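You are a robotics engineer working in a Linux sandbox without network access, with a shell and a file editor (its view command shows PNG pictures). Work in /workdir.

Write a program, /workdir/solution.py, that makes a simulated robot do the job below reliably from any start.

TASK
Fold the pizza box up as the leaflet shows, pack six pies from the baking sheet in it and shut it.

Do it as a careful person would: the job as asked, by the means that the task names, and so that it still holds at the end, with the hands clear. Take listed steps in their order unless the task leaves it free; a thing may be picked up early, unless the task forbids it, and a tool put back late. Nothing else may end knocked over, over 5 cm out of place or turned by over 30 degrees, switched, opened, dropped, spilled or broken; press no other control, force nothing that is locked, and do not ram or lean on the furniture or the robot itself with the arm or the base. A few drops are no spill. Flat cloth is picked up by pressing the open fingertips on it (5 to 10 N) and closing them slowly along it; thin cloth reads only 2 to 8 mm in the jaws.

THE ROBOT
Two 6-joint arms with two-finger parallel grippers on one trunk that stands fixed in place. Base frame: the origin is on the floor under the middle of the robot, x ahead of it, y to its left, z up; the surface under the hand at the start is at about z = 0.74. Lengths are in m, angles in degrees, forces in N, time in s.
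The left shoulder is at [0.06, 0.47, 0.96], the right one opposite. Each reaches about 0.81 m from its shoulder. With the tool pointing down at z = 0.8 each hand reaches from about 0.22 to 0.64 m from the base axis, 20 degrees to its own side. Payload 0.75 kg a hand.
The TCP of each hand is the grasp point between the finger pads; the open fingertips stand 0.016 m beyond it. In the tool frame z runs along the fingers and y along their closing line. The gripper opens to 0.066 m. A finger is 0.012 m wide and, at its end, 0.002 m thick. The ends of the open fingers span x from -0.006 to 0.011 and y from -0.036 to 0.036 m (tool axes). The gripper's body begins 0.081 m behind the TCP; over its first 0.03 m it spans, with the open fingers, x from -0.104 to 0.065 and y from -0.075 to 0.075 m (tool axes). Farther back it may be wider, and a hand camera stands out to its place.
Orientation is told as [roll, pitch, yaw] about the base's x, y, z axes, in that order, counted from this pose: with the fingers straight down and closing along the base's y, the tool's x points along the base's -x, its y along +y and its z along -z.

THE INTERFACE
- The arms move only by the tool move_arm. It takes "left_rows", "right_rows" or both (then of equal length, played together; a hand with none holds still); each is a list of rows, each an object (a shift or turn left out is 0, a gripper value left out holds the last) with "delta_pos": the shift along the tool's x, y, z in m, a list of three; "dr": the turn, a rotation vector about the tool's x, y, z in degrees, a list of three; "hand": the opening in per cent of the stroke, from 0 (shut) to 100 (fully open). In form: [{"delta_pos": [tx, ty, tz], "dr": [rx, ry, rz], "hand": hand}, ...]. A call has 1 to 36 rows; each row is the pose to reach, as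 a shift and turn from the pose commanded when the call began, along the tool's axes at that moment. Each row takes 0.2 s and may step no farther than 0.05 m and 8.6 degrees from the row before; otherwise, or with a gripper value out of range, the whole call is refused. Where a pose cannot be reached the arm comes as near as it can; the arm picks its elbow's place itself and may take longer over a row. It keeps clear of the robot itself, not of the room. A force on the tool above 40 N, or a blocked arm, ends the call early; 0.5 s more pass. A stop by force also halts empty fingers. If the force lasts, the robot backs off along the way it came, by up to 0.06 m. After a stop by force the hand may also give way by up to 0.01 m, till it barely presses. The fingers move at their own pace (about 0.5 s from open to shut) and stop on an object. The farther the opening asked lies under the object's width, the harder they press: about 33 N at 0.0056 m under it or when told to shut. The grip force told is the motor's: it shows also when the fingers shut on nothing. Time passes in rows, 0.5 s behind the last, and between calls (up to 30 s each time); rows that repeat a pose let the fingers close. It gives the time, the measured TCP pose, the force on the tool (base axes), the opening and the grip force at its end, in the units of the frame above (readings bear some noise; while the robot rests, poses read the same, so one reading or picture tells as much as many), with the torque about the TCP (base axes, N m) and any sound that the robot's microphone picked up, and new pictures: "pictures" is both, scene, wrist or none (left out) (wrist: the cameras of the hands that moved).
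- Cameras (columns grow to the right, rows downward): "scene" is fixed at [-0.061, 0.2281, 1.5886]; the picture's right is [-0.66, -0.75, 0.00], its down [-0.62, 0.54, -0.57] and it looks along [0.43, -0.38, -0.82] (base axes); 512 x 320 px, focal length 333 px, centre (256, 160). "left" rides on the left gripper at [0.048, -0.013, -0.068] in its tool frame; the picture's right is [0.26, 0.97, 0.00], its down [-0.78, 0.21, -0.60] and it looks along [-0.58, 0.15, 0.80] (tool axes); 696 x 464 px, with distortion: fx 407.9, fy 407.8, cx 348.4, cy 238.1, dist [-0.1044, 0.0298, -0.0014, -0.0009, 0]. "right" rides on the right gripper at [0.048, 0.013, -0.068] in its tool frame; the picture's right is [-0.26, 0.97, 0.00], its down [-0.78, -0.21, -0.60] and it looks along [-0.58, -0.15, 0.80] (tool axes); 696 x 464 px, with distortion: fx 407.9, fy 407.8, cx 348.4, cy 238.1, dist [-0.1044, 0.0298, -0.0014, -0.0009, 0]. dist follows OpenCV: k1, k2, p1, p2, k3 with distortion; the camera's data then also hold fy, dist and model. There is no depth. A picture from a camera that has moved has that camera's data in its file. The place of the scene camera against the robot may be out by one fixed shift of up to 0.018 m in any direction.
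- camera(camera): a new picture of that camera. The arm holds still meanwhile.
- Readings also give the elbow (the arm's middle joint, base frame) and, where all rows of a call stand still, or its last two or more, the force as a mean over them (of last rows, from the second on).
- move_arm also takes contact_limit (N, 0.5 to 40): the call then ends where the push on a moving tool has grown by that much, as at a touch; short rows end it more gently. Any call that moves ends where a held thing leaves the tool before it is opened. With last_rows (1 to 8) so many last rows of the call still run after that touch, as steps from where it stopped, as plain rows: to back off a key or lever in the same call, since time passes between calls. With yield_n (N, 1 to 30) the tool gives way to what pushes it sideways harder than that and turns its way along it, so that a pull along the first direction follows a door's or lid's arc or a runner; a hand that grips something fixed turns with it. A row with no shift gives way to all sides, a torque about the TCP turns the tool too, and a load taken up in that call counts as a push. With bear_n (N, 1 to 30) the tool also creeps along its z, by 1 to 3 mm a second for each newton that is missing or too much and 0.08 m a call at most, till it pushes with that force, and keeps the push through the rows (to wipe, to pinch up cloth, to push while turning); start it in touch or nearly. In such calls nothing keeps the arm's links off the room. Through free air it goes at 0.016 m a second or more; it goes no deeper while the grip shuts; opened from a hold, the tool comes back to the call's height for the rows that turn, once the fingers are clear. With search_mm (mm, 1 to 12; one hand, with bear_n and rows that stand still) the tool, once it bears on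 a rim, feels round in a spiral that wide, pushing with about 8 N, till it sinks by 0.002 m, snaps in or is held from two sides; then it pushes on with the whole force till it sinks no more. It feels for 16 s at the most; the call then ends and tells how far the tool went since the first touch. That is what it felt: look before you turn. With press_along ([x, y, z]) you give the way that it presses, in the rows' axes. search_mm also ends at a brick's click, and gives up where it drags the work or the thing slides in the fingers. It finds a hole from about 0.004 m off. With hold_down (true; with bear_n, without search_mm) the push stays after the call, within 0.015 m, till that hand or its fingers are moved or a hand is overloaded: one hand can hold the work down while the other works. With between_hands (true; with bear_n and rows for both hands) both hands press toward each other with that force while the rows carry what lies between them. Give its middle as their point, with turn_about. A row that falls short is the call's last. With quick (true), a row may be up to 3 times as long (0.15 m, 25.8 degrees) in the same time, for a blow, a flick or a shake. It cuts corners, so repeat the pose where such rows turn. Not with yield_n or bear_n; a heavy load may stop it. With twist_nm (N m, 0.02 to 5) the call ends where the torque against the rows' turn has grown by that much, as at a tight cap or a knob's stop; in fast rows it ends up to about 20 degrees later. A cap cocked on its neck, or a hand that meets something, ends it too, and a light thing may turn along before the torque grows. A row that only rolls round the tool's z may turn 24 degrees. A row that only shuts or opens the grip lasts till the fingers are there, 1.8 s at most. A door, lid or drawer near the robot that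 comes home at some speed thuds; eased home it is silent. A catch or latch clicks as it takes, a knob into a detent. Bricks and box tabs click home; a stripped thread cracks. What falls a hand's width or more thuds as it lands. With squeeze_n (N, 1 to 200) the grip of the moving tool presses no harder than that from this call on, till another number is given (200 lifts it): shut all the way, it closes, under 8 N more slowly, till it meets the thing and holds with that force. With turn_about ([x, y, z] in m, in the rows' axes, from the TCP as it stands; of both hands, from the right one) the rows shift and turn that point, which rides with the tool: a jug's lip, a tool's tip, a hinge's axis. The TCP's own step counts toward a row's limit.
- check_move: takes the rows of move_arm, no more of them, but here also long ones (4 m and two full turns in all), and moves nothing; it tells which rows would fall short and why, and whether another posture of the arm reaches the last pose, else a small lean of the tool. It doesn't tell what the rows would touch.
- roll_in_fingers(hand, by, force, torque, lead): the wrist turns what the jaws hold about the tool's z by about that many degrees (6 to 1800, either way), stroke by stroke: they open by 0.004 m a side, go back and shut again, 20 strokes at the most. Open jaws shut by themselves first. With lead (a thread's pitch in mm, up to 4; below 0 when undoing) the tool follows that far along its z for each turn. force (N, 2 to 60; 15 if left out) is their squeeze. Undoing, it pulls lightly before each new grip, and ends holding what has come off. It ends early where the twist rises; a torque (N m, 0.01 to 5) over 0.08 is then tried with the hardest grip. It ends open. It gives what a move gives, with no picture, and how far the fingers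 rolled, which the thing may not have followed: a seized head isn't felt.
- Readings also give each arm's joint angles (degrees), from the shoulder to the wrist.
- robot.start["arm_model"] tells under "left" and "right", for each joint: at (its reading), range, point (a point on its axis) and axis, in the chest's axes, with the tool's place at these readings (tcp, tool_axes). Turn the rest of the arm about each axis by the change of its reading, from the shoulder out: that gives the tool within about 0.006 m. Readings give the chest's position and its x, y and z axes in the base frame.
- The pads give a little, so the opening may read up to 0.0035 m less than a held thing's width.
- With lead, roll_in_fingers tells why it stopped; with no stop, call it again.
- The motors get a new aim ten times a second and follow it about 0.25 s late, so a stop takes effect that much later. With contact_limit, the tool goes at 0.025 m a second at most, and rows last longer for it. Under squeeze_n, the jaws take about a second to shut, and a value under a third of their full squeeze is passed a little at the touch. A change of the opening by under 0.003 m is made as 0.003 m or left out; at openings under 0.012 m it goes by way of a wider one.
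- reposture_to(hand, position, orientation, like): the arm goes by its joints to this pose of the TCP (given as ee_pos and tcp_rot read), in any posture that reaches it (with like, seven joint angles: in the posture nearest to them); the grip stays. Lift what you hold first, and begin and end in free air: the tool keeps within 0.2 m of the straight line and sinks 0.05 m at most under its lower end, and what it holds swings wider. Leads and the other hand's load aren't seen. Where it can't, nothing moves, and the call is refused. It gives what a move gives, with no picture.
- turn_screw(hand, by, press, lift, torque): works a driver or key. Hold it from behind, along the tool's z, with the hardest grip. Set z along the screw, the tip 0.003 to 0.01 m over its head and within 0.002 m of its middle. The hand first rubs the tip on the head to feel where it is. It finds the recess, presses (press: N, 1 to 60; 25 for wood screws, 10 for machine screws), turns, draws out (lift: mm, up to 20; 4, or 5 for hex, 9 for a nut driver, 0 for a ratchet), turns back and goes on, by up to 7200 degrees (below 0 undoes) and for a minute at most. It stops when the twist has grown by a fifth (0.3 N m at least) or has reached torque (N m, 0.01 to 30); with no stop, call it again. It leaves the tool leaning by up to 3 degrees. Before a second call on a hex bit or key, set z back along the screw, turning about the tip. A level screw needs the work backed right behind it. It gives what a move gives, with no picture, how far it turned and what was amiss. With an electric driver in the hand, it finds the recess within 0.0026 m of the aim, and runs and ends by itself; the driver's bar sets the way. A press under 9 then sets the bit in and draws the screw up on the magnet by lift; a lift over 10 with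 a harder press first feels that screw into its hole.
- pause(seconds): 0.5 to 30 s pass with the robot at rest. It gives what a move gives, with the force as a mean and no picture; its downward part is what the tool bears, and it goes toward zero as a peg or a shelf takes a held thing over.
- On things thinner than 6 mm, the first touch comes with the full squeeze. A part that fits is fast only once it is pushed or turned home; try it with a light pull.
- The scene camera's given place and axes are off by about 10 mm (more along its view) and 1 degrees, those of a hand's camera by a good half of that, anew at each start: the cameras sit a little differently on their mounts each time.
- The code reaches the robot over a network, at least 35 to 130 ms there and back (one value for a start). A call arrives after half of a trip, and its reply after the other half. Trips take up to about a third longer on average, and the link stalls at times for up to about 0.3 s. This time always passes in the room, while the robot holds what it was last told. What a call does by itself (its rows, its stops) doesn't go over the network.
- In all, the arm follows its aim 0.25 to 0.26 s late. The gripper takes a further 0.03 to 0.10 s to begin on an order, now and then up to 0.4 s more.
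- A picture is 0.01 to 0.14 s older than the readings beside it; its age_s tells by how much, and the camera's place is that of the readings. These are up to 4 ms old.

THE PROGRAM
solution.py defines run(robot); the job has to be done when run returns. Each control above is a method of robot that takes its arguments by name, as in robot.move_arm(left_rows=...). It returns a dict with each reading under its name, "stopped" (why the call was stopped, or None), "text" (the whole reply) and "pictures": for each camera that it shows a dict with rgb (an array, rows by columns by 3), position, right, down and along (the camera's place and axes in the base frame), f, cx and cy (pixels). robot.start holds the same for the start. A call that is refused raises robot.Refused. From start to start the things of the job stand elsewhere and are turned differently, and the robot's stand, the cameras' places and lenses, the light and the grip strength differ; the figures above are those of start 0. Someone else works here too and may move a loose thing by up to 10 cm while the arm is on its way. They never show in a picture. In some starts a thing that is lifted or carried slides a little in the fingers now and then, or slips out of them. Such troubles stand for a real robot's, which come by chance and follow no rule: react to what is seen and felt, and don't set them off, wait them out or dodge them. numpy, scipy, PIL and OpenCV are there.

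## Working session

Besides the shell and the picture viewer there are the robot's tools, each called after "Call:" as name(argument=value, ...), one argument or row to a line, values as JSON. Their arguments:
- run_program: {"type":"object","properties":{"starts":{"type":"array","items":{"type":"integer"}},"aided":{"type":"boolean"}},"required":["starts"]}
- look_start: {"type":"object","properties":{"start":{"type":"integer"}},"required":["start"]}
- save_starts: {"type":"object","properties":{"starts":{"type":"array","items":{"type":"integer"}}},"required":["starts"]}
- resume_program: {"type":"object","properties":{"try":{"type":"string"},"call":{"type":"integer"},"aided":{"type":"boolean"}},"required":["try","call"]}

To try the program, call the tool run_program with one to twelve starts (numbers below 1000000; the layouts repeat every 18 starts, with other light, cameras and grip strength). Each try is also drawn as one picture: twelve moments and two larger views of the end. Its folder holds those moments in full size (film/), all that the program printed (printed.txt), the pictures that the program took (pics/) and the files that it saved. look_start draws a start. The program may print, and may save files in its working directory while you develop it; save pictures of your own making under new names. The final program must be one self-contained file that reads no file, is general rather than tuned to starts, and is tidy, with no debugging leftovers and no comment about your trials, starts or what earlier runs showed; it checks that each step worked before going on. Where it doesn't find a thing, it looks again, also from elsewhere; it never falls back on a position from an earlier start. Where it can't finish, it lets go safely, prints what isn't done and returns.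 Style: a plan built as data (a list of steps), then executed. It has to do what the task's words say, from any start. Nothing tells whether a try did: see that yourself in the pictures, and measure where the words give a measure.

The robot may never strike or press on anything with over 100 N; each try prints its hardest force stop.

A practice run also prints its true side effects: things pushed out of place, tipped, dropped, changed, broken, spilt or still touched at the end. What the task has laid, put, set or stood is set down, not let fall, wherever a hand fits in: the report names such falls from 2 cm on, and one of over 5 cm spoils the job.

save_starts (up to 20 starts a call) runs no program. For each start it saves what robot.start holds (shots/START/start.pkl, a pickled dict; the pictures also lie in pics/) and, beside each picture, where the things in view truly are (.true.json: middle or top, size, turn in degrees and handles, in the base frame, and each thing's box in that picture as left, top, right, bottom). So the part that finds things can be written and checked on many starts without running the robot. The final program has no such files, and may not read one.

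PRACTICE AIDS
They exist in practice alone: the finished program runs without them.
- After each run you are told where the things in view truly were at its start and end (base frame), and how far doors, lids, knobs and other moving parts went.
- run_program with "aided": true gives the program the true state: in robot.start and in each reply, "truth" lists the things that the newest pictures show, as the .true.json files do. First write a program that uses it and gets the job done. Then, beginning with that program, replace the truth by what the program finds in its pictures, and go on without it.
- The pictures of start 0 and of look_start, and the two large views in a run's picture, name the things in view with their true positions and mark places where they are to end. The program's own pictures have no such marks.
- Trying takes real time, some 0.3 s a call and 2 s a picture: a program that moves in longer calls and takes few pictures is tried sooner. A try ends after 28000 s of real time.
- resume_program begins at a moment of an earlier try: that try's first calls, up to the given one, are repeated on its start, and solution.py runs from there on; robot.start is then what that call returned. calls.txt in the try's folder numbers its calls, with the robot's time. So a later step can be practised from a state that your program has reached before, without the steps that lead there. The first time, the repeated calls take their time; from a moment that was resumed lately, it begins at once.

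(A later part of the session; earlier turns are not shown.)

```bash
cd /workdir; ls; wc -l src/* exp/*
```

```text
build.sh
dev
exp
pics
runs
shots
solution.py
src
start0
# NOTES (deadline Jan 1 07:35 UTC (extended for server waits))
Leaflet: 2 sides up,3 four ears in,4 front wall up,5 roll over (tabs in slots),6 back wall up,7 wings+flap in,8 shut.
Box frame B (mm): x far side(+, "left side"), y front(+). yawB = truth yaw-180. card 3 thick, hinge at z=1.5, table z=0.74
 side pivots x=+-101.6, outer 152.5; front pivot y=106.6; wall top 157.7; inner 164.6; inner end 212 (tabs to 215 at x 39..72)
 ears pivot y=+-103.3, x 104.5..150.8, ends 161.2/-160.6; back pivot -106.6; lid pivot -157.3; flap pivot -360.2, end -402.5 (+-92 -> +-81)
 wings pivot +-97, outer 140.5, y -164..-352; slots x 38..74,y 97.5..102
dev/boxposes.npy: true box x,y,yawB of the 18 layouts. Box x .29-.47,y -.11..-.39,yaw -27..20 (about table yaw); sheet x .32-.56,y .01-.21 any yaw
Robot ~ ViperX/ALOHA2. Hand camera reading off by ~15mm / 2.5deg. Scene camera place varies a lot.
Arm FK at q=0 (right): waist z at (.06,-.47), shoulder z=.96 axis y, elbow +(.0595,0,.3) axis y, roll z, wrist pitch at +.3 (y), roll z, TCP +.2; tool axes = identity. left: mirrored (axes 0,3,5 negated)
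Hand cam mount truly off by up to 13 mm (calibrate from fingertips in picture); joint offsets up to 5 deg; offsets-only model leaves ~1.2mm/0.2deg.
dev/flat.py: outline of blank + edge fit (works). runs/003_start{0,7,2}/log.pkl: calibration pictures (last 4: opening 75,50,25,0)
  294 src/a_arm.py
  262 src/b_box.py
  103 src/c_cal.py
  255 src/d_job.py
   56 src/z_dev.py
   10 exp/cal.py
   27 exp/e1.py
   19 exp/e2.py
 1026 total
```

```bash
cd /workdir; cat src/a_arm.py
```

```text
"""Fold a pizza box as its leaflet shows, pack six pies in it and shut it."""
import cv2
import numpy as np
from scipy.ndimage import gaussian_filter1d, map_coordinates, minimum_filter1d
from scipy.optimize import least_squares
from scipy.spatial.transform import Rotation as Rot

# ------------------------------------------------------------------ geometry
# Lengths are in mm, angles in degrees, forces in N; poses are 4 x 4 matrices.

X, Y, Z = np.eye(3)
inv, norm = np.linalg.inv, np.linalg.norm


def rot(axis, degrees):
    t = np.radians(degrees)
    k = np.array([[0, -axis[2], axis[1]], [axis[2], 0, -axis[0]], [-axis[1], axis[0], 0]])
    return np.eye(3) + np.sin(t) * k + (1 - np.cos(t)) * k @ k


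def pose(rotation=None, place=(0, 0, 0)):
    T = np.eye(4)
    T[:3, 3] = place
    if rotation is not None:
        T[:3, :3] = rotation
    return T


def shift(x=0., y=0., z=0.):
    return pose(place=(x, y, z))


def turn(axis, degrees):
    return pose(rot(axis, degrees))


def about(point, axis, degrees):
    return shift(*point) @ turn(axis, degrees) @ shift(*-point)


def ramp(count):
    return np.arange(1, count + 1) / count


def rotvec(rotation):
    return Rot.from_matrix(rotation[:3, :3]).as_rotvec(degrees=True)


def twist(v):
    return pose(Rot.from_rotvec(v[:3], degrees=True).as_matrix(), v[3:])


def carry(T, points):
    return np.asarray(points, float) @ T[:3, :3].T + T[:3, 3]


def between(A, B, t):
    turned = Rot.from_rotvec(t * rotvec(A[:3, :3].T @ B[:3, :3]), degrees=True).as_matrix()
    return pose(A[:3, :3] @ turned, A[:3, 3] + t * (B[:3, 3] - A[:3, 3]))


def apart(A, B):
    return norm(A[:3, 3] - B[:3, 3]), norm(rotvec(A[:3, :3].T @ B[:3, :3]))


def yaw_of(T):
    return np.degrees(np.arctan2(T[1, 0], T[0, 0]))


def wrap(degrees):
    return (degrees + 180) % 360 - 180


def unit(v):
    return v / np.maximum(norm(v, axis=-1, keepdims=True), 1e-9)


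class Trouble(Exception):
    """A step did not come out as it should."""


# ------------------------------------------------------------------ the arms

DOWN = pose(np.diag([-1., 1, -1]))      # fingers down, closing along y, camera looking along +x
TIP = shift(3.5, 0, 16)                 # the point between the fingertips, in the tool frame
STROKE = 66.
STILL = (np.eye(4), None)               # a step that moves neither hand nor fingers
JOINTS = [0, 1, 3, 4, 5, 6]
STIFFNESS = np.array([2.5, 4.6, 3.8, .9, 1.4, .2])      # N m per degree


def hand_at(x, y, z, yaw=0., pitch=0., roll=0.):
    return shift(x, y, z) @ turn(Z, yaw) @ turn(Y, pitch) @ turn(X, roll) @ DOWN


class Arm:
    """One arm. Poses are those of the point between its fingertips."""

    def __init__(self, robot, side):
        self.robot, self.side = robot, side
        model, chest = robot.start['arm_model'][side], np.array([0, 0, 960.])
        self.axes = unit(np.array(model['axis'], float)[JOINTS])
        self.points = np.array(model['point'])[JOINTS] * 1000 + chest
        self.at = np.array(model['at'])[JOINTS]
        self.range = np.array(model['range'])[JOINTS]
        tool = Rot.from_matrix(np.array(model['tool_axes']).T).as_matrix()
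        self.tip = pose(tool, np.array(model['tcp']) * 1000 + chest) @ TIP
        self.offsets = np.zeros(6)      # true joint angles less their readings
        self.read(robot.start)
        shot = robot.start['pictures'][side]
        lens = Rot.from_matrix(np.c_[shot['right'], shot['down'], shot['along']]).as_matrix()
        self.mount = inv(self.pose) @ pose(lens, np.array(shot['position']) * 1000)     # camera on the hand
        self.white = np.ones(3)         # how this camera sees grey
        self.command, self.aim = self.q.copy(), self.q.copy()
        self.sense, self.bias, self.lead = np.zeros(6), np.zeros(6), np.zeros(6)
        self.band = np.array([.16, .7, .4, .12, .25, .14])      # dead band of each joint
        self.doubt = np.array([np.diag([.09, (.3 * b) ** 2]) for b in self.band])

    def forward(self, q, jacobian=False):
        R, t, points, axes = np.eye(3), np.zeros(3), [], []
        for axis, point, angle in zip(self.axes, self.points, q - self.at):
            points.append(R @ point + t)
            axes.append(R @ axis)
            r = rot(axis, angle)
            t, R = t + R @ (point - r @ point), R @ r
        T = pose(R, t) @ self.tip
        if not jacobian:
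            return T
        return T, np.r_[np.cross(axes, T[:3, 3] - np.array(points)).T / 1000, np.array(axes).T]

    def inverse(self, T, q):
        for _ in range(40):
            U, J = self.forward(q, True)
            error = np.r_[(T[:3, 3] - U[:3, 3]) / 1000, np.radians(rotvec(T[:3, :3] @ U[:3, :3].T))]
            if abs(error).max() < 1e-5:
                break
            step = np.degrees(np.linalg.solve(J.T @ J + 1e-5 * np.eye(6), J.T @ error))
            q = q + step * min(1, 20 / abs(step).max())
        return q

    def posture(self, T):
        """The elbow-up joint angles for a pose, or None where it is out of reach."""
        mirror = 1 if self.side == 'right' else -1
        waist = np.degrees(np.arctan2(*(T[:2, 3] - self.points[0, :2])[::-1]))
        q = self.inverse(T, np.array([mirror * waist, 20, 90, 0, 70, mirror * wrap(waist - yaw_of(T @ DOWN))]))
        read = q - self.offsets
        free = (read > self.range[:, 0] + 3).all() and (read < self.range[:, 1] - 3).all() and q[2] > 24
        return q if free and apart(self.forward(q), T)[0] < .5 else None

    def read(self, reply):
        side = self.side
        tool = Rot.from_euler('xyz', reply[side + '_tcp_rot'], degrees=True).as_matrix() @ DOWN[:3, :3]
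        T = pose(tool, np.array(reply[side + '_ee_pos']) * 1000) @ TIP
        self.q = self.inverse(T, np.array(reply[side + '_joint angles'])[JOINTS])
        self.width, self.grip = reply[side + '_gripper_width'] * 1000, reply[side + '_grip_force']
        self.force, self.reply = np.array(reply[side + '_force']), reply
        self.short = 'out of reach' in reply.get('text', '')
        if reply.get('stopped'):
            self.lead = np.zeros(6)

    @property
    def pose(self):
        return self.forward(self.q + self.offsets)

    @property
    def goal(self):
        return self.forward(self.aim + self.offsets)

    def send(self, commands, widths, **options):
        """Play joint commands as rows. False if the robot stopped on the way."""
        for first in range(0, len(commands), 36):
            back, rows = TIP @ inv(self.forward(self.command)), []
            for q, width in zip(commands[first:first + 36], widths[first:first + 36]):
                D = back @ self.forward(q) @ inv(TIP)
                rows.append({'delta_pos': (D[:3, 3] / 1000).tolist(), 'dr': rotvec(D).tolist()})
                if width is not None:
                    rows[-1]['hand'] = float(np.clip(100 * width / STROKE, 0, 100))
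            self.read(self.robot.move_arm(**{self.side + '_rows': rows}, **options))
            self.command = q
            if self.reply['stopped'] or self.short:
                self.command, self.aim = self.q.copy(), self.q.copy()
                return False
        return True

    def follow(self, stops, step=25., angle=6., **options):
        """Go through stops (pose, opening, force that the fingertips exert), allowing for give and friction."""
        A, commands, widths = self.goal, [], []
        for T, width, force in stops:
            far, turned = apart(A, T)
            count = int(max(far / step, turned / angle)) + 1
            for i in range(count):
                q = self.inverse(between(A, T, (i + 1) / count), self.aim + self.offsets) - self.offsets
                self.sense = np.clip(self.sense + (q - self.aim) / .06, -1, 1)
                self.aim = q
                give = 0 if force is None else self.forward(q, True)[1][:len(force)].T @ force / STIFFNESS
                command = q + self.bias + self.band * self.sense + give
                before = commands[-1] if commands else self.command
                far, turned = apart(self.forward(before) @ inv(TIP), self.forward(command) @ inv(TIP))
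                parts = int(max(far / 45, turned / 8)) + 1
                commands += [before + (command - before) * (k + 1) / parts for k in range(parts)]
                widths += [width] * parts
            A = T
        return self.send(commands, widths, **options)

    def travel(self, poses, width=None, **options):
        """Go through poses in free air, and learn the joints' lag from where the arm comes to rest."""
        self.aim, start = self.q.copy(), self.q.copy()
        if not self.follow([(T, width, None) for T in poses], **options):
            return False
        for j in range(6):
            far = min(abs(self.aim[j] - start[j]), 20)
            self.doubt[j] += np.diag([.0009 + .0006 * far, .0002 * far * self.band[j]])
            if abs(self.sense[j]) == 1:
                h = np.array([1, self.sense[j]])
                gain = self.doubt[j] @ h / (h @ self.doubt[j] @ h + (.06 + .005 * far) ** 2)
                change = gain * np.clip(self.aim[j] - self.q[j], -1.5, 1.5)
                self.bias[j] = np.clip(self.bias[j] + change[0], -1.5, 1.5)
                self.band[j] = np.clip(self.band[j] + change[1], .05, 1.3)
                self.doubt[j] -= np.outer(gain, h @ self.doubt[j])
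        return True

    def settle(self, T, width=None, within=2., **options):
        for _ in range(5):
            if not self.travel([T], width, **options):
                return False
            far, turned = apart(self.pose, T)
            if far < within and turned < within * .4:
                break
        return True

    def swing(self, T):
        """Go by the joints to a pose in free air; this also makes the commanded pose known exactly."""
        q = self.posture(T)
        if q is None:
            raise Trouble('a pose is out of reach')
        q = q - self.offsets
        T = self.forward(q) @ inv(TIP)
        angles = Rot.from_matrix((T @ DOWN)[:3, :3]).as_euler('xyz', degrees=True)
        self.read(self.robot.reposture_to(hand=self.side, position=(T[:3, 3] / 1000).tolist(),
                                          orientation=angles.tolist(), like=np.insert(q, 2, 0).tolist()))
        self.command, self.aim, self.sense, self.lead = q, self.q.copy(), np.zeros(6), np.zeros(6)

    def nudge(self, steps, **options):
        """Play steps (motion in the room, opening) from wherever the arm is told to be, also in contact."""
        tool, rows = self.pose @ inv(TIP), []
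        for motion, width in steps:
            D = inv(tool) @ motion @ tool
            rows.append({'delta_pos': (D[:3, 3] / 1000).tolist(), 'dr': rotvec(D).tolist()})
            if width is not None:
                rows[-1]['hand'] = float(np.clip(100 * width / STROKE, 0, 100))
        self.read(self.robot.move_arm(**{self.side + '_rows': rows}, **options))
        return not self.reply['stopped']

    def leading(self, load, steps, axes):
        """Add to steps what the soft joints need for the fingertips to exert that load without straying."""
        J = self.forward(self.q, True)[1]
        lead = J @ (J[:3].T @ load / STIFFNESS) * np.r_[[1000 * np.radians(1)] * 3, 1, 1, 1]
        change, self.lead, tips = (lead - self.lead) * axes, lead, self.pose[:3, 3]
        parts = np.minimum(np.arange(1, len(steps) + 1) / 3, 1)[:, None] * np.roll(change, 3)
        return [(shift(*tips) @ twist(part) @ shift(*-tips) @ motion, width) for part, (motion, width) in zip(parts, steps)]

    def bear(self, force, steps, side=np.zeros(3), **options):
        """Play steps while the hand keeps pressing down, and sideways with that force."""
        return self.nudge(self.leading(side - force * Z, steps, [1, 1, 0, 1, 1, 1]), bear_n=force, hold_down=True,
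                          press_along=(-self.pose[2, :3]).tolist(), **options)

    def press(self, force, side=np.zeros(3)):
        """Come to bear with that force in stages, as the arm overshoots where it is stiff."""
        for stage in np.linspace(5, force, int(force / 6) + 1):
            self.bear(stage, [STILL] * 4, side * stage / force)

    def pivot(self, force, sign, axis, degrees, width=None):
        """Keep one fingertip pressed on its spot while the hand turns about it and the jaws go to a width."""
        tip, way, change = self.finger(sign), -sign * self.pose[:3, 1], 0 if width is None else width - self.width
        share = .5 + .2 * abs(way[2]) * -np.sign(change)     # a leaning hand must not lift the fingertip
        steps = [(about(tip, axis, degrees * t) @ shift(*way * change * share * t), width and self.width + change * t)
                 for t in ramp(int(max(abs(degrees) / 3.5, abs(change) / 3.2)) + 1)]
        return self.bear(force, steps + steps[-1:], squeeze_n=200)

    def ease(self, steps):
        """Stop pressing in the course of these steps."""
        self.nudge(self.leading(np.zeros(3), steps, 1), squeeze_n=200)

    def rise(self, height, width=None, **options):
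        count = int(height / 22) + 1
        self.nudge([(shift(z=height * (i + 1) / count), width) for i in range(count)], **options)

    def finger(self, sign):
        """Where the tip of one finger is."""
        return carry(self.pose, [0, sign * self.width / 2, 0])

    def shoot(self, width=STROKE):
        self.nudge([(shift(), width)], pictures='wrist', squeeze_n=200)
        return self.reply['pictures'][self.side]
```

```bash
cd /workdir; cat src/b_box.py src/c_cal.py
```

```text
# ------------------------------------------------------------------ the box
# Box frame: on the table under the middle of the base, x to the far side, y to the front.

def mirrored(half):
    return half + [(-x, y) for x, y in half[::-1]]


def box_panels():
    """name: (parent, way outward, distance of the crease, outline in the flat blank)"""
    panels = {
        'base': (None, Y, 0, mirrored([(101.6, 106.6), (101.6, -106.6)])),
        'front': ('base', Y, 106.6, mirrored([(102, 157.7), (102, 106.6)])),
        'top': ('front', Y, 157.7, mirrored([(98, 164.6), (98, 157.7)])),
        'lip': ('top', Y, 164.6, mirrored([(95, 212), (98, 164.6)])),
        'back': ('base', -Y, 106.6, mirrored([(102, -106.6), (102, -157.3)])),
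        'lid': ('back', -Y, 157.3, mirrored([(97, -157.3), (97, -360.2)])),
        'flap': ('lid', -Y, 360.2, mirrored([(92, -360.2), (81, -402.5)]))}
    side = [(101.6, 103.3), (152.5, 103.3), (152.5, -103.3), (101.6, -103.3)]
    ear = [(104.5, 161), (141.5, 161), (150.8, 141), (150.8, 103.3), (104.5, 103.3)]
    wing = [(97, -164), (115, -174), (129, -190), (140.5, -211), (140.5, -337.5), (97, -352.5)]
    for name, s in (('far', 1), ('near', -1)):
        panels[name + ' side'] = ('base', s * X, 101.6, np.array(side) * [s, 1])
        panels[name + ' front ear'] = (name + ' side', Y, 103.3, np.array(ear) * [s, 1])
        panels[name + ' back ear'] = (name + ' side', -Y, 103.3, np.array(ear) * [s, -1])
        panels[name + ' wing'] = ('lid', s * X, 97, np.array(wing) * [s, 1])
    return panels


class Panel:
    """A stiff piece of the card, with points along its cut edges and along its crease."""

    def __init__(self, parent, out, at, outline):
        self.parent, self.out, self.at, self.axis = parent, out, at, np.cross(out, Z)
        corners = np.c_[outline, np.zeros(len(outline))]
        self.corners, self.length = corners, (corners @ out).max() - at
        ends = np.roll(corners, -1, 0)
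        self.normals = unit(np.cross(ends - corners, Z))
        self.normals *= np.sign(((corners - corners.mean(0)) * self.normals).sum(1))[:, None]
        crease = (corners @ self.axis)[abs(corners @ out - at) < .1] if parent else [0]
        self.middle = out * at + self.axis * np.mean(crease)
        spots = np.arange(min(crease) + 8, max(crease) - 7, 11)[:, None] * self.axis + out * at
        self.marks = spots + 1.5 * Z if self.length > 10 else []
        rim = [(a + (b - a) * t, n) for a, b, n in zip(corners, ends, self.normals)
               for t in np.linspace(0, 1, int(norm(b - a) / 7) + 1)[1:-1]]
        self.rim, self.outward = np.array(rim).transpose(1, 0, 2)

    def holds(self, points, margin=0.):
        return ((points @ self.normals.T - (self.corners * self.normals).sum(1)) < margin).all(-1)


PANELS = {name: Panel(*data) for name, data in box_panels().items()}
PANELS['base'].marks = np.array([(s * x, 99.8, .5) for s in (1, -1) for x in range(43, 70, 6)])     # the slots
RIM, BACKED, MARK, FOLD = range(4)      # a cut edge against the room, one against card, a dark line, an inner corner
PLACE = ['x', 'y', 'z', 'roll', 'pitch', 'yaw']
for _name, _panel in PANELS.items():
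    _joined = np.any([other.holds(_panel.rim + .5 * _panel.outward) for other in PANELS.values()], 0)
    _panel.rim, _panel.outward = _panel.rim[~_joined], _panel.outward[~_joined]


def flat_box(x, y, yaw, z=740.):
    return dict(dict.fromkeys(PLACE + list(PANELS)[1:], 0.), x=x, y=y, z=z, yaw=yaw)


def box_pose(box):
    return pose(rot(Z, box['yaw']) @ rot(Y, box['pitch']) @ rot(X, box['roll']), (box['x'], box['y'], box['z']))


def frames(box):
    """For each panel the map from the flat blank (z from the card's middle) to the room."""
    result = {'base': box_pose(box) @ shift(z=1.5)}
    for name, panel in PANELS.items():
        if panel.parent:
            R, point = rot(panel.axis, box[name]), panel.out * panel.at
            result[name] = result[panel.parent] @ pose(R, point - R @ point)
    return result


# ------------------------------------------------------------------ seeing

def sample(image, pixels, order=1, outside=0.):
    return map_coordinates(image, [pixels[..., 1], pixels[..., 0]], order=order, cval=outside)


def finger_corners(width, height):
    """Corners of the two fingers, so far above their tips, in the hand's frame."""
    xs, ys = (-5 - .338 * height, 4.9 + .208 * height), (.09 * height, 1.9 + .426 * height)
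    return np.array([[(x, s * (width / 2 + y), -height) for x in xs for y in ys] for s in (1, -1)])


def clipped(polygon, near=25.):
    """What lies in front of the camera of a polygon in its frame."""
    if polygon[:, 2].min() > near:
        return polygon
    result = []
    for a, b in zip(polygon, np.roll(polygon, -1, 0)):
        if a[2] > near:
            result.append(a)
        if (a[2] > near) != (b[2] > near):
            result.append(a + (b - a) * (near - a[2]) / (b[2] - a[2]))
    return np.array(result)


class View:
    """A hand camera's picture without distortion, sorted into card, pie, background and hidden."""

    def __init__(self, arm, shot):
        self.arm, self.q, self.width = arm, arm.q.copy(), arm.width
        self.K = np.array([[shot['f'], 0, shot['cx']], [0, shot.get('fy', shot['f']), shot['cy']], [0, 0, 1.]])
        rgb = cv2.undistort(shot['rgb'], self.K, np.array(shot.get('dist', np.zeros(5)), float))
        self.rgb = rgb.astype(np.float32)
        self.grey = self.rgb.mean(2)
        soft = cv2.GaussianBlur(self.rgb, (0, 0), 1.)
        bright = soft.max(2)
        grain = cv2.blur(abs(self.grey - cv2.GaussianBlur(self.grey, (0, 0), 3)), (15, 15))
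        table = ((grain > .03 * (cv2.blur(self.grey, (15, 15)) + 30)) & (bright > 60)
                 & (soft[..., 0] - soft[..., 2] < .2 * (soft[..., 0] + soft[..., 2] + 20)))
        if table.mean() > .08:
            arm.white = np.median(soft[table], 0) / np.median(soft[table], 0).mean()
        R, G, B = np.moveaxis(soft / arm.white, 2, 0).astype(np.float32)
        self.brown = np.minimum(G - B, .75 * (R - B))
        tint = self.brown / (G + B + 20)
        self.pie = cv2.morphologyEx(((tint > .36) & (R > G)).astype(np.uint8), cv2.MORPH_OPEN, np.ones((5, 5)))
        self.card = (tint > .085) & (R > G) & (bright > 35)
        level = np.median(bright[self.card]) if self.card.sum() > 100 else 150
        dark = ((bright < .42 * level) & (tint < .085)).astype(np.uint8)
        hidden = cv2.morphologyEx(dark, cv2.MORPH_OPEN, np.ones((15, 15))) | self.pie
        for finger in np.concatenate([finger_corners(self.width, h) for h in (0, 55)], 1):
            outline = cv2.convexHull(self.pixels(carry(inv(arm.mount), finger)).astype(np.int32))
            cv2.fillConvexPoly(hidden, outline, 1)
        self.hidden = cv2.dilate(hidden, np.ones((9, 9)))
        votes = np.where(self.hidden, 0, np.where(self.card, 1., -1.)).astype(np.float32)
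        self.votes = cv2.resize(votes, None, fx=.25, fy=.25, interpolation=cv2.INTER_AREA)
        self.locate()

    def locate(self):
        self.pose = self.arm.forward(self.q + self.arm.offsets) @ self.arm.mount
        self.back = inv(self.pose)

    def pixels(self, points):
        return (points / np.maximum(points[..., 2:], 1)) @ self.K[:2].T

    def project(self, points):
        return self.pixels(carry(self.back, points))

    def onto(self, pixels, height):
        """Where the rays through pixels meet the level plane at that height."""
        rays = np.c_[pixels, np.ones(len(pixels))] @ (self.pose[:3, :3] @ inv(self.K)).T
        return self.pose[:3, 3] + rays * (height - self.pose[2, 3]) / np.minimum(rays[:, 2:], -1e-3)

    def overlap(self, box):
        """How well the box's silhouette covers the card in the picture: 1 at best."""
        mask = np.zeros(self.votes.shape, np.uint8)
        for name, F in frames(box).items():
            polygon = clipped(carry(self.back @ F, PANELS[name].corners))
            if len(polygon):
                cv2.fillConvexPoly(mask, np.round(self.pixels(polygon) * 4 - 6).astype(np.int32), 1, shift=4)
        return self.votes[mask > 0].sum() / (self.votes.clip(0).sum() + 1)

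    def edges(self, box):
        """The box's lines in view: their panels, points in the blank, pixels, normals and kinds."""
        F, eye, parts = frames(box), self.pose[:3, 3], []
        for name, panel in PANELS.items():
            spot = carry(inv(F[name]), eye)
            face = np.sign(spot[2]) * np.where(((spot - panel.rim) * panel.outward).sum(1, keepdims=True) > 0, -1.5, 1.5)
            parts.append((name, panel.rim + face * Z, panel.outward, panel.outward * 3 + 2 * face * Z, RIM))
            if spot[2] > 0 and len(panel.marks):
                across = np.tile(panel.out, (len(panel.marks), 1))
                if name == 'base' or abs(box[name]) < 20 and name != 'lip':
                    parts.append((name, panel.marks, across, across, MARK))
                elif 20 <= box[name] < 110 and spot[2] > 50 and carry(inv(F[panel.parent]), eye)[2] > 50:
                    parts.append((name, panel.marks + (across + .7 * Z) * box[name] / 65, across, across, FOLD))
        names, kinds = (np.concatenate([[part[k]] * len(part[1]) for part in parts]) for k in (0, 4))
        flat = np.vstack([part[1] for part in parts])
        points = np.vstack([carry(F[part[0]], part[1]) for part in parts])
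        ways = np.vstack([np.cross(part[2], Z) @ F[part[0]][:3, :3].T for part in parts])
        across = unit(np.cross(ways, points - eye))
        across *= np.sign((np.vstack([part[3] @ F[part[0]][:3, :3].T for part in parts]) * across).sum(1))[:, None]
        seen = carry(self.back, points)[:, 2] > 40
        for name, panel in PANELS.items():
            start, end = carry(inv(F[name]), eye), carry(inv(F[name]), points + 2.5 * across)
            t = start[2] / np.where(start[2] == end[:, 2], 1e-9, start[2] - end[:, 2])
            hit = (t > 0) & panel.holds(start + (end - start) * t[:, None], 1.) & (names != name)
            seen &= ~(hit & (t < 1))
            kinds[hit & (kinds == RIM)] = BACKED
        pixels = self.project(points)
        normals = unit(self.project(points + ways) - pixels)[:, ::-1] * [1, -1]
        normals *= np.sign(((self.project(points + across) - pixels) * normals).sum(1, keepdims=True))
        seen &= sample(self.hidden, pixels, 0, 1) == 0
        return names[seen], flat[seen], pixels[seen], normals[seen], kinds[seen]

    def matches(self, box, reach):
        """Pair the box's lines with lines in the picture within so many pixels of them."""
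        names, flat, pixels, normals, kinds = self.edges(box)
        steps = np.arange(-reach - 4, reach + 4.1, .5)
        spots = (pixels[:, None, None] + steps[:, None, None] * normals[:, None, None]
                 + np.arange(-3, 4, 2)[:, None] * (normals[:, ::-1] * [1, -1])[:, None, None])
        free = sample(self.hidden, spots[:, :, 1], 0, 1) == 0
        brown, grey = sample(self.brown, spots).mean(2), np.log(sample(self.grey, spots).mean(2) + 10)
        fall = -gaussian_filter1d(brown, 2.5, axis=1, order=1) / (brown.max(1, keepdims=True, initial=0) + 8)
        ridge = gaussian_filter1d(grey, 4, axis=1, order=2)
        step = abs(gaussian_filter1d(grey, 3, axis=1, order=1))
        signal = np.select([kinds[:, None] == kind for kind in (RIM, MARK, FOLD)], [fall / .03, ridge / .0012, step / .012])
        signal = np.where(minimum_filter1d(free, 13, axis=1), signal, 0)
        rows, best = np.arange(len(pixels)), signal[:, 7:-7].argmax(1) + 7
        before, peak, after = (signal[rows, best + k] for k in (-1, 0, 1))
        sought = (kinds != BACKED) & free[:, len(steps) // 2 - 8:len(steps) // 2 + 9].all(1)
        found = sought & (peak > 1) & (peak >= before) & (peak >= after) & (np.minimum(before, after) > 0)
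        off = steps[best] + .25 * (before - after) / np.minimum(before + after - 2 * peak, -1e-9)
        return names[found], flat[found], (pixels + off[:, None] * normals)[found], normals[found], sought.sum()


def climb(views, box, spread, fine=.06):
    """Shift and bend the box, within about spread, till its silhouette covers the card best."""
    def score(b):
        return sum(view.overlap(b) for view in views) - 2e-4 * sum(((b[k] - box[k]) / s) ** 2 for k, s in spread.items())
    best, top, step = box, score(box), 1.
    while step > fine:
        before = top
        for key, size in spread.items():
            for sign in (1, -1):
                trial = dict(best, **{key: best[key] + sign * step * size})
                value = score(trial)
                if value > top:
                    best, top = trial, value
                    break
        step *= 1 if top > before + 1e-4 else .5
    return best


def fit(views, box, prior, spread, reaches=(12, 6, 3, 3)):
    """Lay the box's edges on those in the pictures. Gives the box, the share that fits and the covariance."""
    keys, sizes = list(spread), np.array(list(spread.values()))
    middle = np.array([prior[k] for k in keys])
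    for reach in reaches:
        pairs = [view.matches(box, reach) for view in views]

        def misses(values):
            F, result = frames(dict(box, **dict(zip(keys, values)))), []
            for view, (names, flat, pixels, normals, _) in zip(views, pairs):
                points = flat.copy()
                for name in set(names):
                    points[names == name] = carry(F[name], flat[names == name])
                result.append(((view.project(points) - pixels) * normals).sum(1))
            return np.concatenate(result)

        def residuals(values):
            scale = max(reach / 4, .8)
            far = misses(values) / scale
            return np.r_[np.sign(far) * np.sqrt(np.log1p(far ** 2)) * .7, (values - middle) / sizes]

        result = least_squares(residuals, [box[k] for k in keys], x_scale=sizes, max_nfev=12)
        box = dict(box, **dict(zip(keys, result.x)))
    share = (abs(misses(result.x)) < 1.8).sum() / (sum(pair[4] for pair in pairs) + 5)
    return box, share, inv(result.jac.T @ result.jac)


def search(view, box, xs, ys, yaws):
    """The places on a grid where the box covers the card best."""
    trials = [dict(box, x=x, y=y, yaw=yaw) for x in xs for y in ys for yaw in yaws]
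    return sorted(trials, key=view.overlap)[:-4:-1]


# ------------------------------------------------------------------ calibration

PARK = {'left': hand_at(300, 330, 980), 'right': hand_at(300, -620, 980)}
SURVEY = {'right': [(320, -330, 1050, 90, 30, -20), (280, -545, 970, 100, -10, -30), (360, -585, 950, 105, -10, -20),
                    (370, -150, 1020, -20, 30, 5), (340, -130, 1010, -20, -10, -20), (300, -130, 975, -85, 15, 25),
                    (315, -130, 940, -90, -5, 20)],
          'left': [(345, 20, 1000, -125, 20, 25), (335, 150, 905, -95, -10, 25), (275, -45, 960, -95, 5, 30),
                   (395, 140, 935, -75, 0, -35), (340, 85, 905, -50, -30, -35), (355, 50, 1060, 0, 30, -35)]}
LOOSE = dict(x=25, y=25, z=12, roll=2.5, pitch=2.5, yaw=4)


def finger_lines(width):
    """Points on the edges that outline the fingers for their camera, and a second point along each edge."""
    points = [(start + (end - start) * t, start + (end - start) * (t + .01))
              for low, high in zip(finger_corners(width, 0), finger_corners(width, 26))
              for start, end, ts in ((low[0], high[0], np.linspace(.08, 1, 10)), (low[3], high[3], np.linspace(.08, .7, 8)),
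                                     (low[0], low[2], np.linspace(.2, 1, 6)))
              for t in ts]
    return np.array(points).transpose(1, 0, 2)


def finger_misses(view, mount, pixels, normals):
    return ((view.pixels(carry(inv(mount), finger_lines(view.width)[0])) - pixels) * normals).sum(1)


def find_fingers(views):
    """Set the camera's mount by the fingers' outline, and give that outline: pixels and normals."""
    view, arm = views[0], views[0].arm
    grey = np.mean([v.grey for v in views], 0)
    points, ahead = finger_lines(view.width)
    inside = np.repeat([[-3.5, s * (view.width / 2 + 3), -12] for s in (1, -1)], len(points) // 2, 0)

    def outline(mount):
        pixels, further, inner = (view.pixels(carry(inv(mount), p)) for p in (points, ahead, inside))
        normals = unit(further - pixels)[:, ::-1] * [1, -1]
        return pixels, normals * np.sign(((pixels - inner) * normals).sum(1))[:, None]

    grid = np.stack(np.meshgrid(np.arange(-16., 17), np.arange(-16., 17), np.arange(-21, 22, 1.5)), -1).reshape(-1, 3)
    pixels, normals = view.pixels(carry(inv(arm.mount), points) - grid[:, None]), outline(arm.mount)[1]
    soft = np.log(cv2.GaussianBlur(grey, (0, 0), 2) + 20)
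    contrast = np.minimum(sample(soft, pixels + 4 * normals, 0) - sample(soft, pixels - 4 * normals, 0), .6)
    given, change = arm.mount, np.r_[0, 0, 0, grid[contrast.mean(1).argmax()]]
    for reach in (12, 6, 3):
        pixels, normals = outline(given @ twist(change))
        steps = np.arange(-reach - 3, reach + 3.1, .25)
        profile = sample(cv2.GaussianBlur(grey, (0, 0), .7), pixels[:, None] + steps[:, None] * normals[:, None]) + 30
        rise = gaussian_filter1d(profile, 4, axis=1, order=1) / gaussian_filter1d(profile, 16, axis=1) ** .5
        pixels = pixels + steps[12 + rise[:, 12:-12].argmax(1), None] * normals
        change = least_squares(lambda c: np.r_[finger_misses(view, given @ twist(c), pixels, normals),
                                               c / [1, 1, 1, 15, 15, 15]], change, loss='soft_l1').x
    arm.mount = given @ twist(change)
    return pixels, normals


def calibrate(series):
    """Find the joints' offsets and the cameras' mounts from pictures of the flat blank. Gives the blank, or None."""
    arms, sights = [views[0].arm for views in series], []
    outlines = [find_fingers(views) for views in series]
    box = flat_box(380, -280, 0)
    grid = np.arange(-160, 161, 32), np.arange(-224, 225, 32), np.arange(-40, 41, 8)
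    for view in sum(series, []):
        view.locate()
        starts = search(view, box, box['x'] + grid[0], box['y'] + grid[1], box['yaw'] + grid[2])
        rough = max((climb([view], start, LOOSE) for start in starts), key=view.overlap)
        seen, share, doubt = fit([view], rough, rough, LOOSE)
        if share > .55:
            lever = np.eye(6)
            lever[:3, 3:] = np.cross(np.eye(3), box_pose(seen)[:3, 3] - carry(view.pose, 250 * Z)).T * np.radians(1)
            doubt = doubt + lever @ np.diag([1.2] * 3 + [.25] * 3) ** 2 @ lever.T
            sights.append((view, box_pose(seen), inv(np.linalg.cholesky(doubt))))
            box = flat_box(seen['x'], seen['y'], seen['yaw'])
            grid = np.arange(-48, 49, 24), np.arange(-48, 49, 24), np.arange(-8, 9, 8)

    def unpack(values):
        return ({arm: (values[12 * i:12 * i + 6], arm.mount @ twist(values[12 * i + 6:12 * i + 12]))
                 for i, arm in enumerate(arms)}, flat_box(*values[-4:]))

    def misses(values):
        settings, blank = unpack(values)
        for view, seen, weight in sights:
            offsets, mount = settings[view.arm]
            due = view.pose @ inv(view.arm.forward(view.q + offsets) @ mount) @ box_pose(blank)
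            yield weight @ np.r_[due[:3, 3] - seen[:3, 3], rotvec(due @ inv(seen))]

    def residuals(values):
        settings = unpack(values)[0]
        fingers = [finger_misses(views[0], settings[views[0].arm][1], *outline) / 2
                   for views, outline in zip(series, outlines)]
        prior = values[:-4] / np.tile([3] * 6 + [.6] * 3 + [3] * 3, len(arms))
        return np.concatenate([*misses(values), *fingers, prior, [(values[-1] - 740) / 8]])

    values = least_squares(residuals, np.r_[np.zeros(12 * len(arms)), box['x'], box['y'], box['yaw'], 740],
                           loss='soft_l1', f_scale=1.5).x
    good = [sight[0].arm for sight, miss in zip(sights, misses(values)) if norm(miss) < 6]
    print('calibration', np.array([norm(miss) for miss in misses(values)]), values)     # DEV
    if any(good.count(views[0].arm) < len(views) - 2 for views in series):
        return None
    settings, box = unpack(values)
    for arm in arms:
        arm.offsets, arm.mount = settings[arm]
    return box
```

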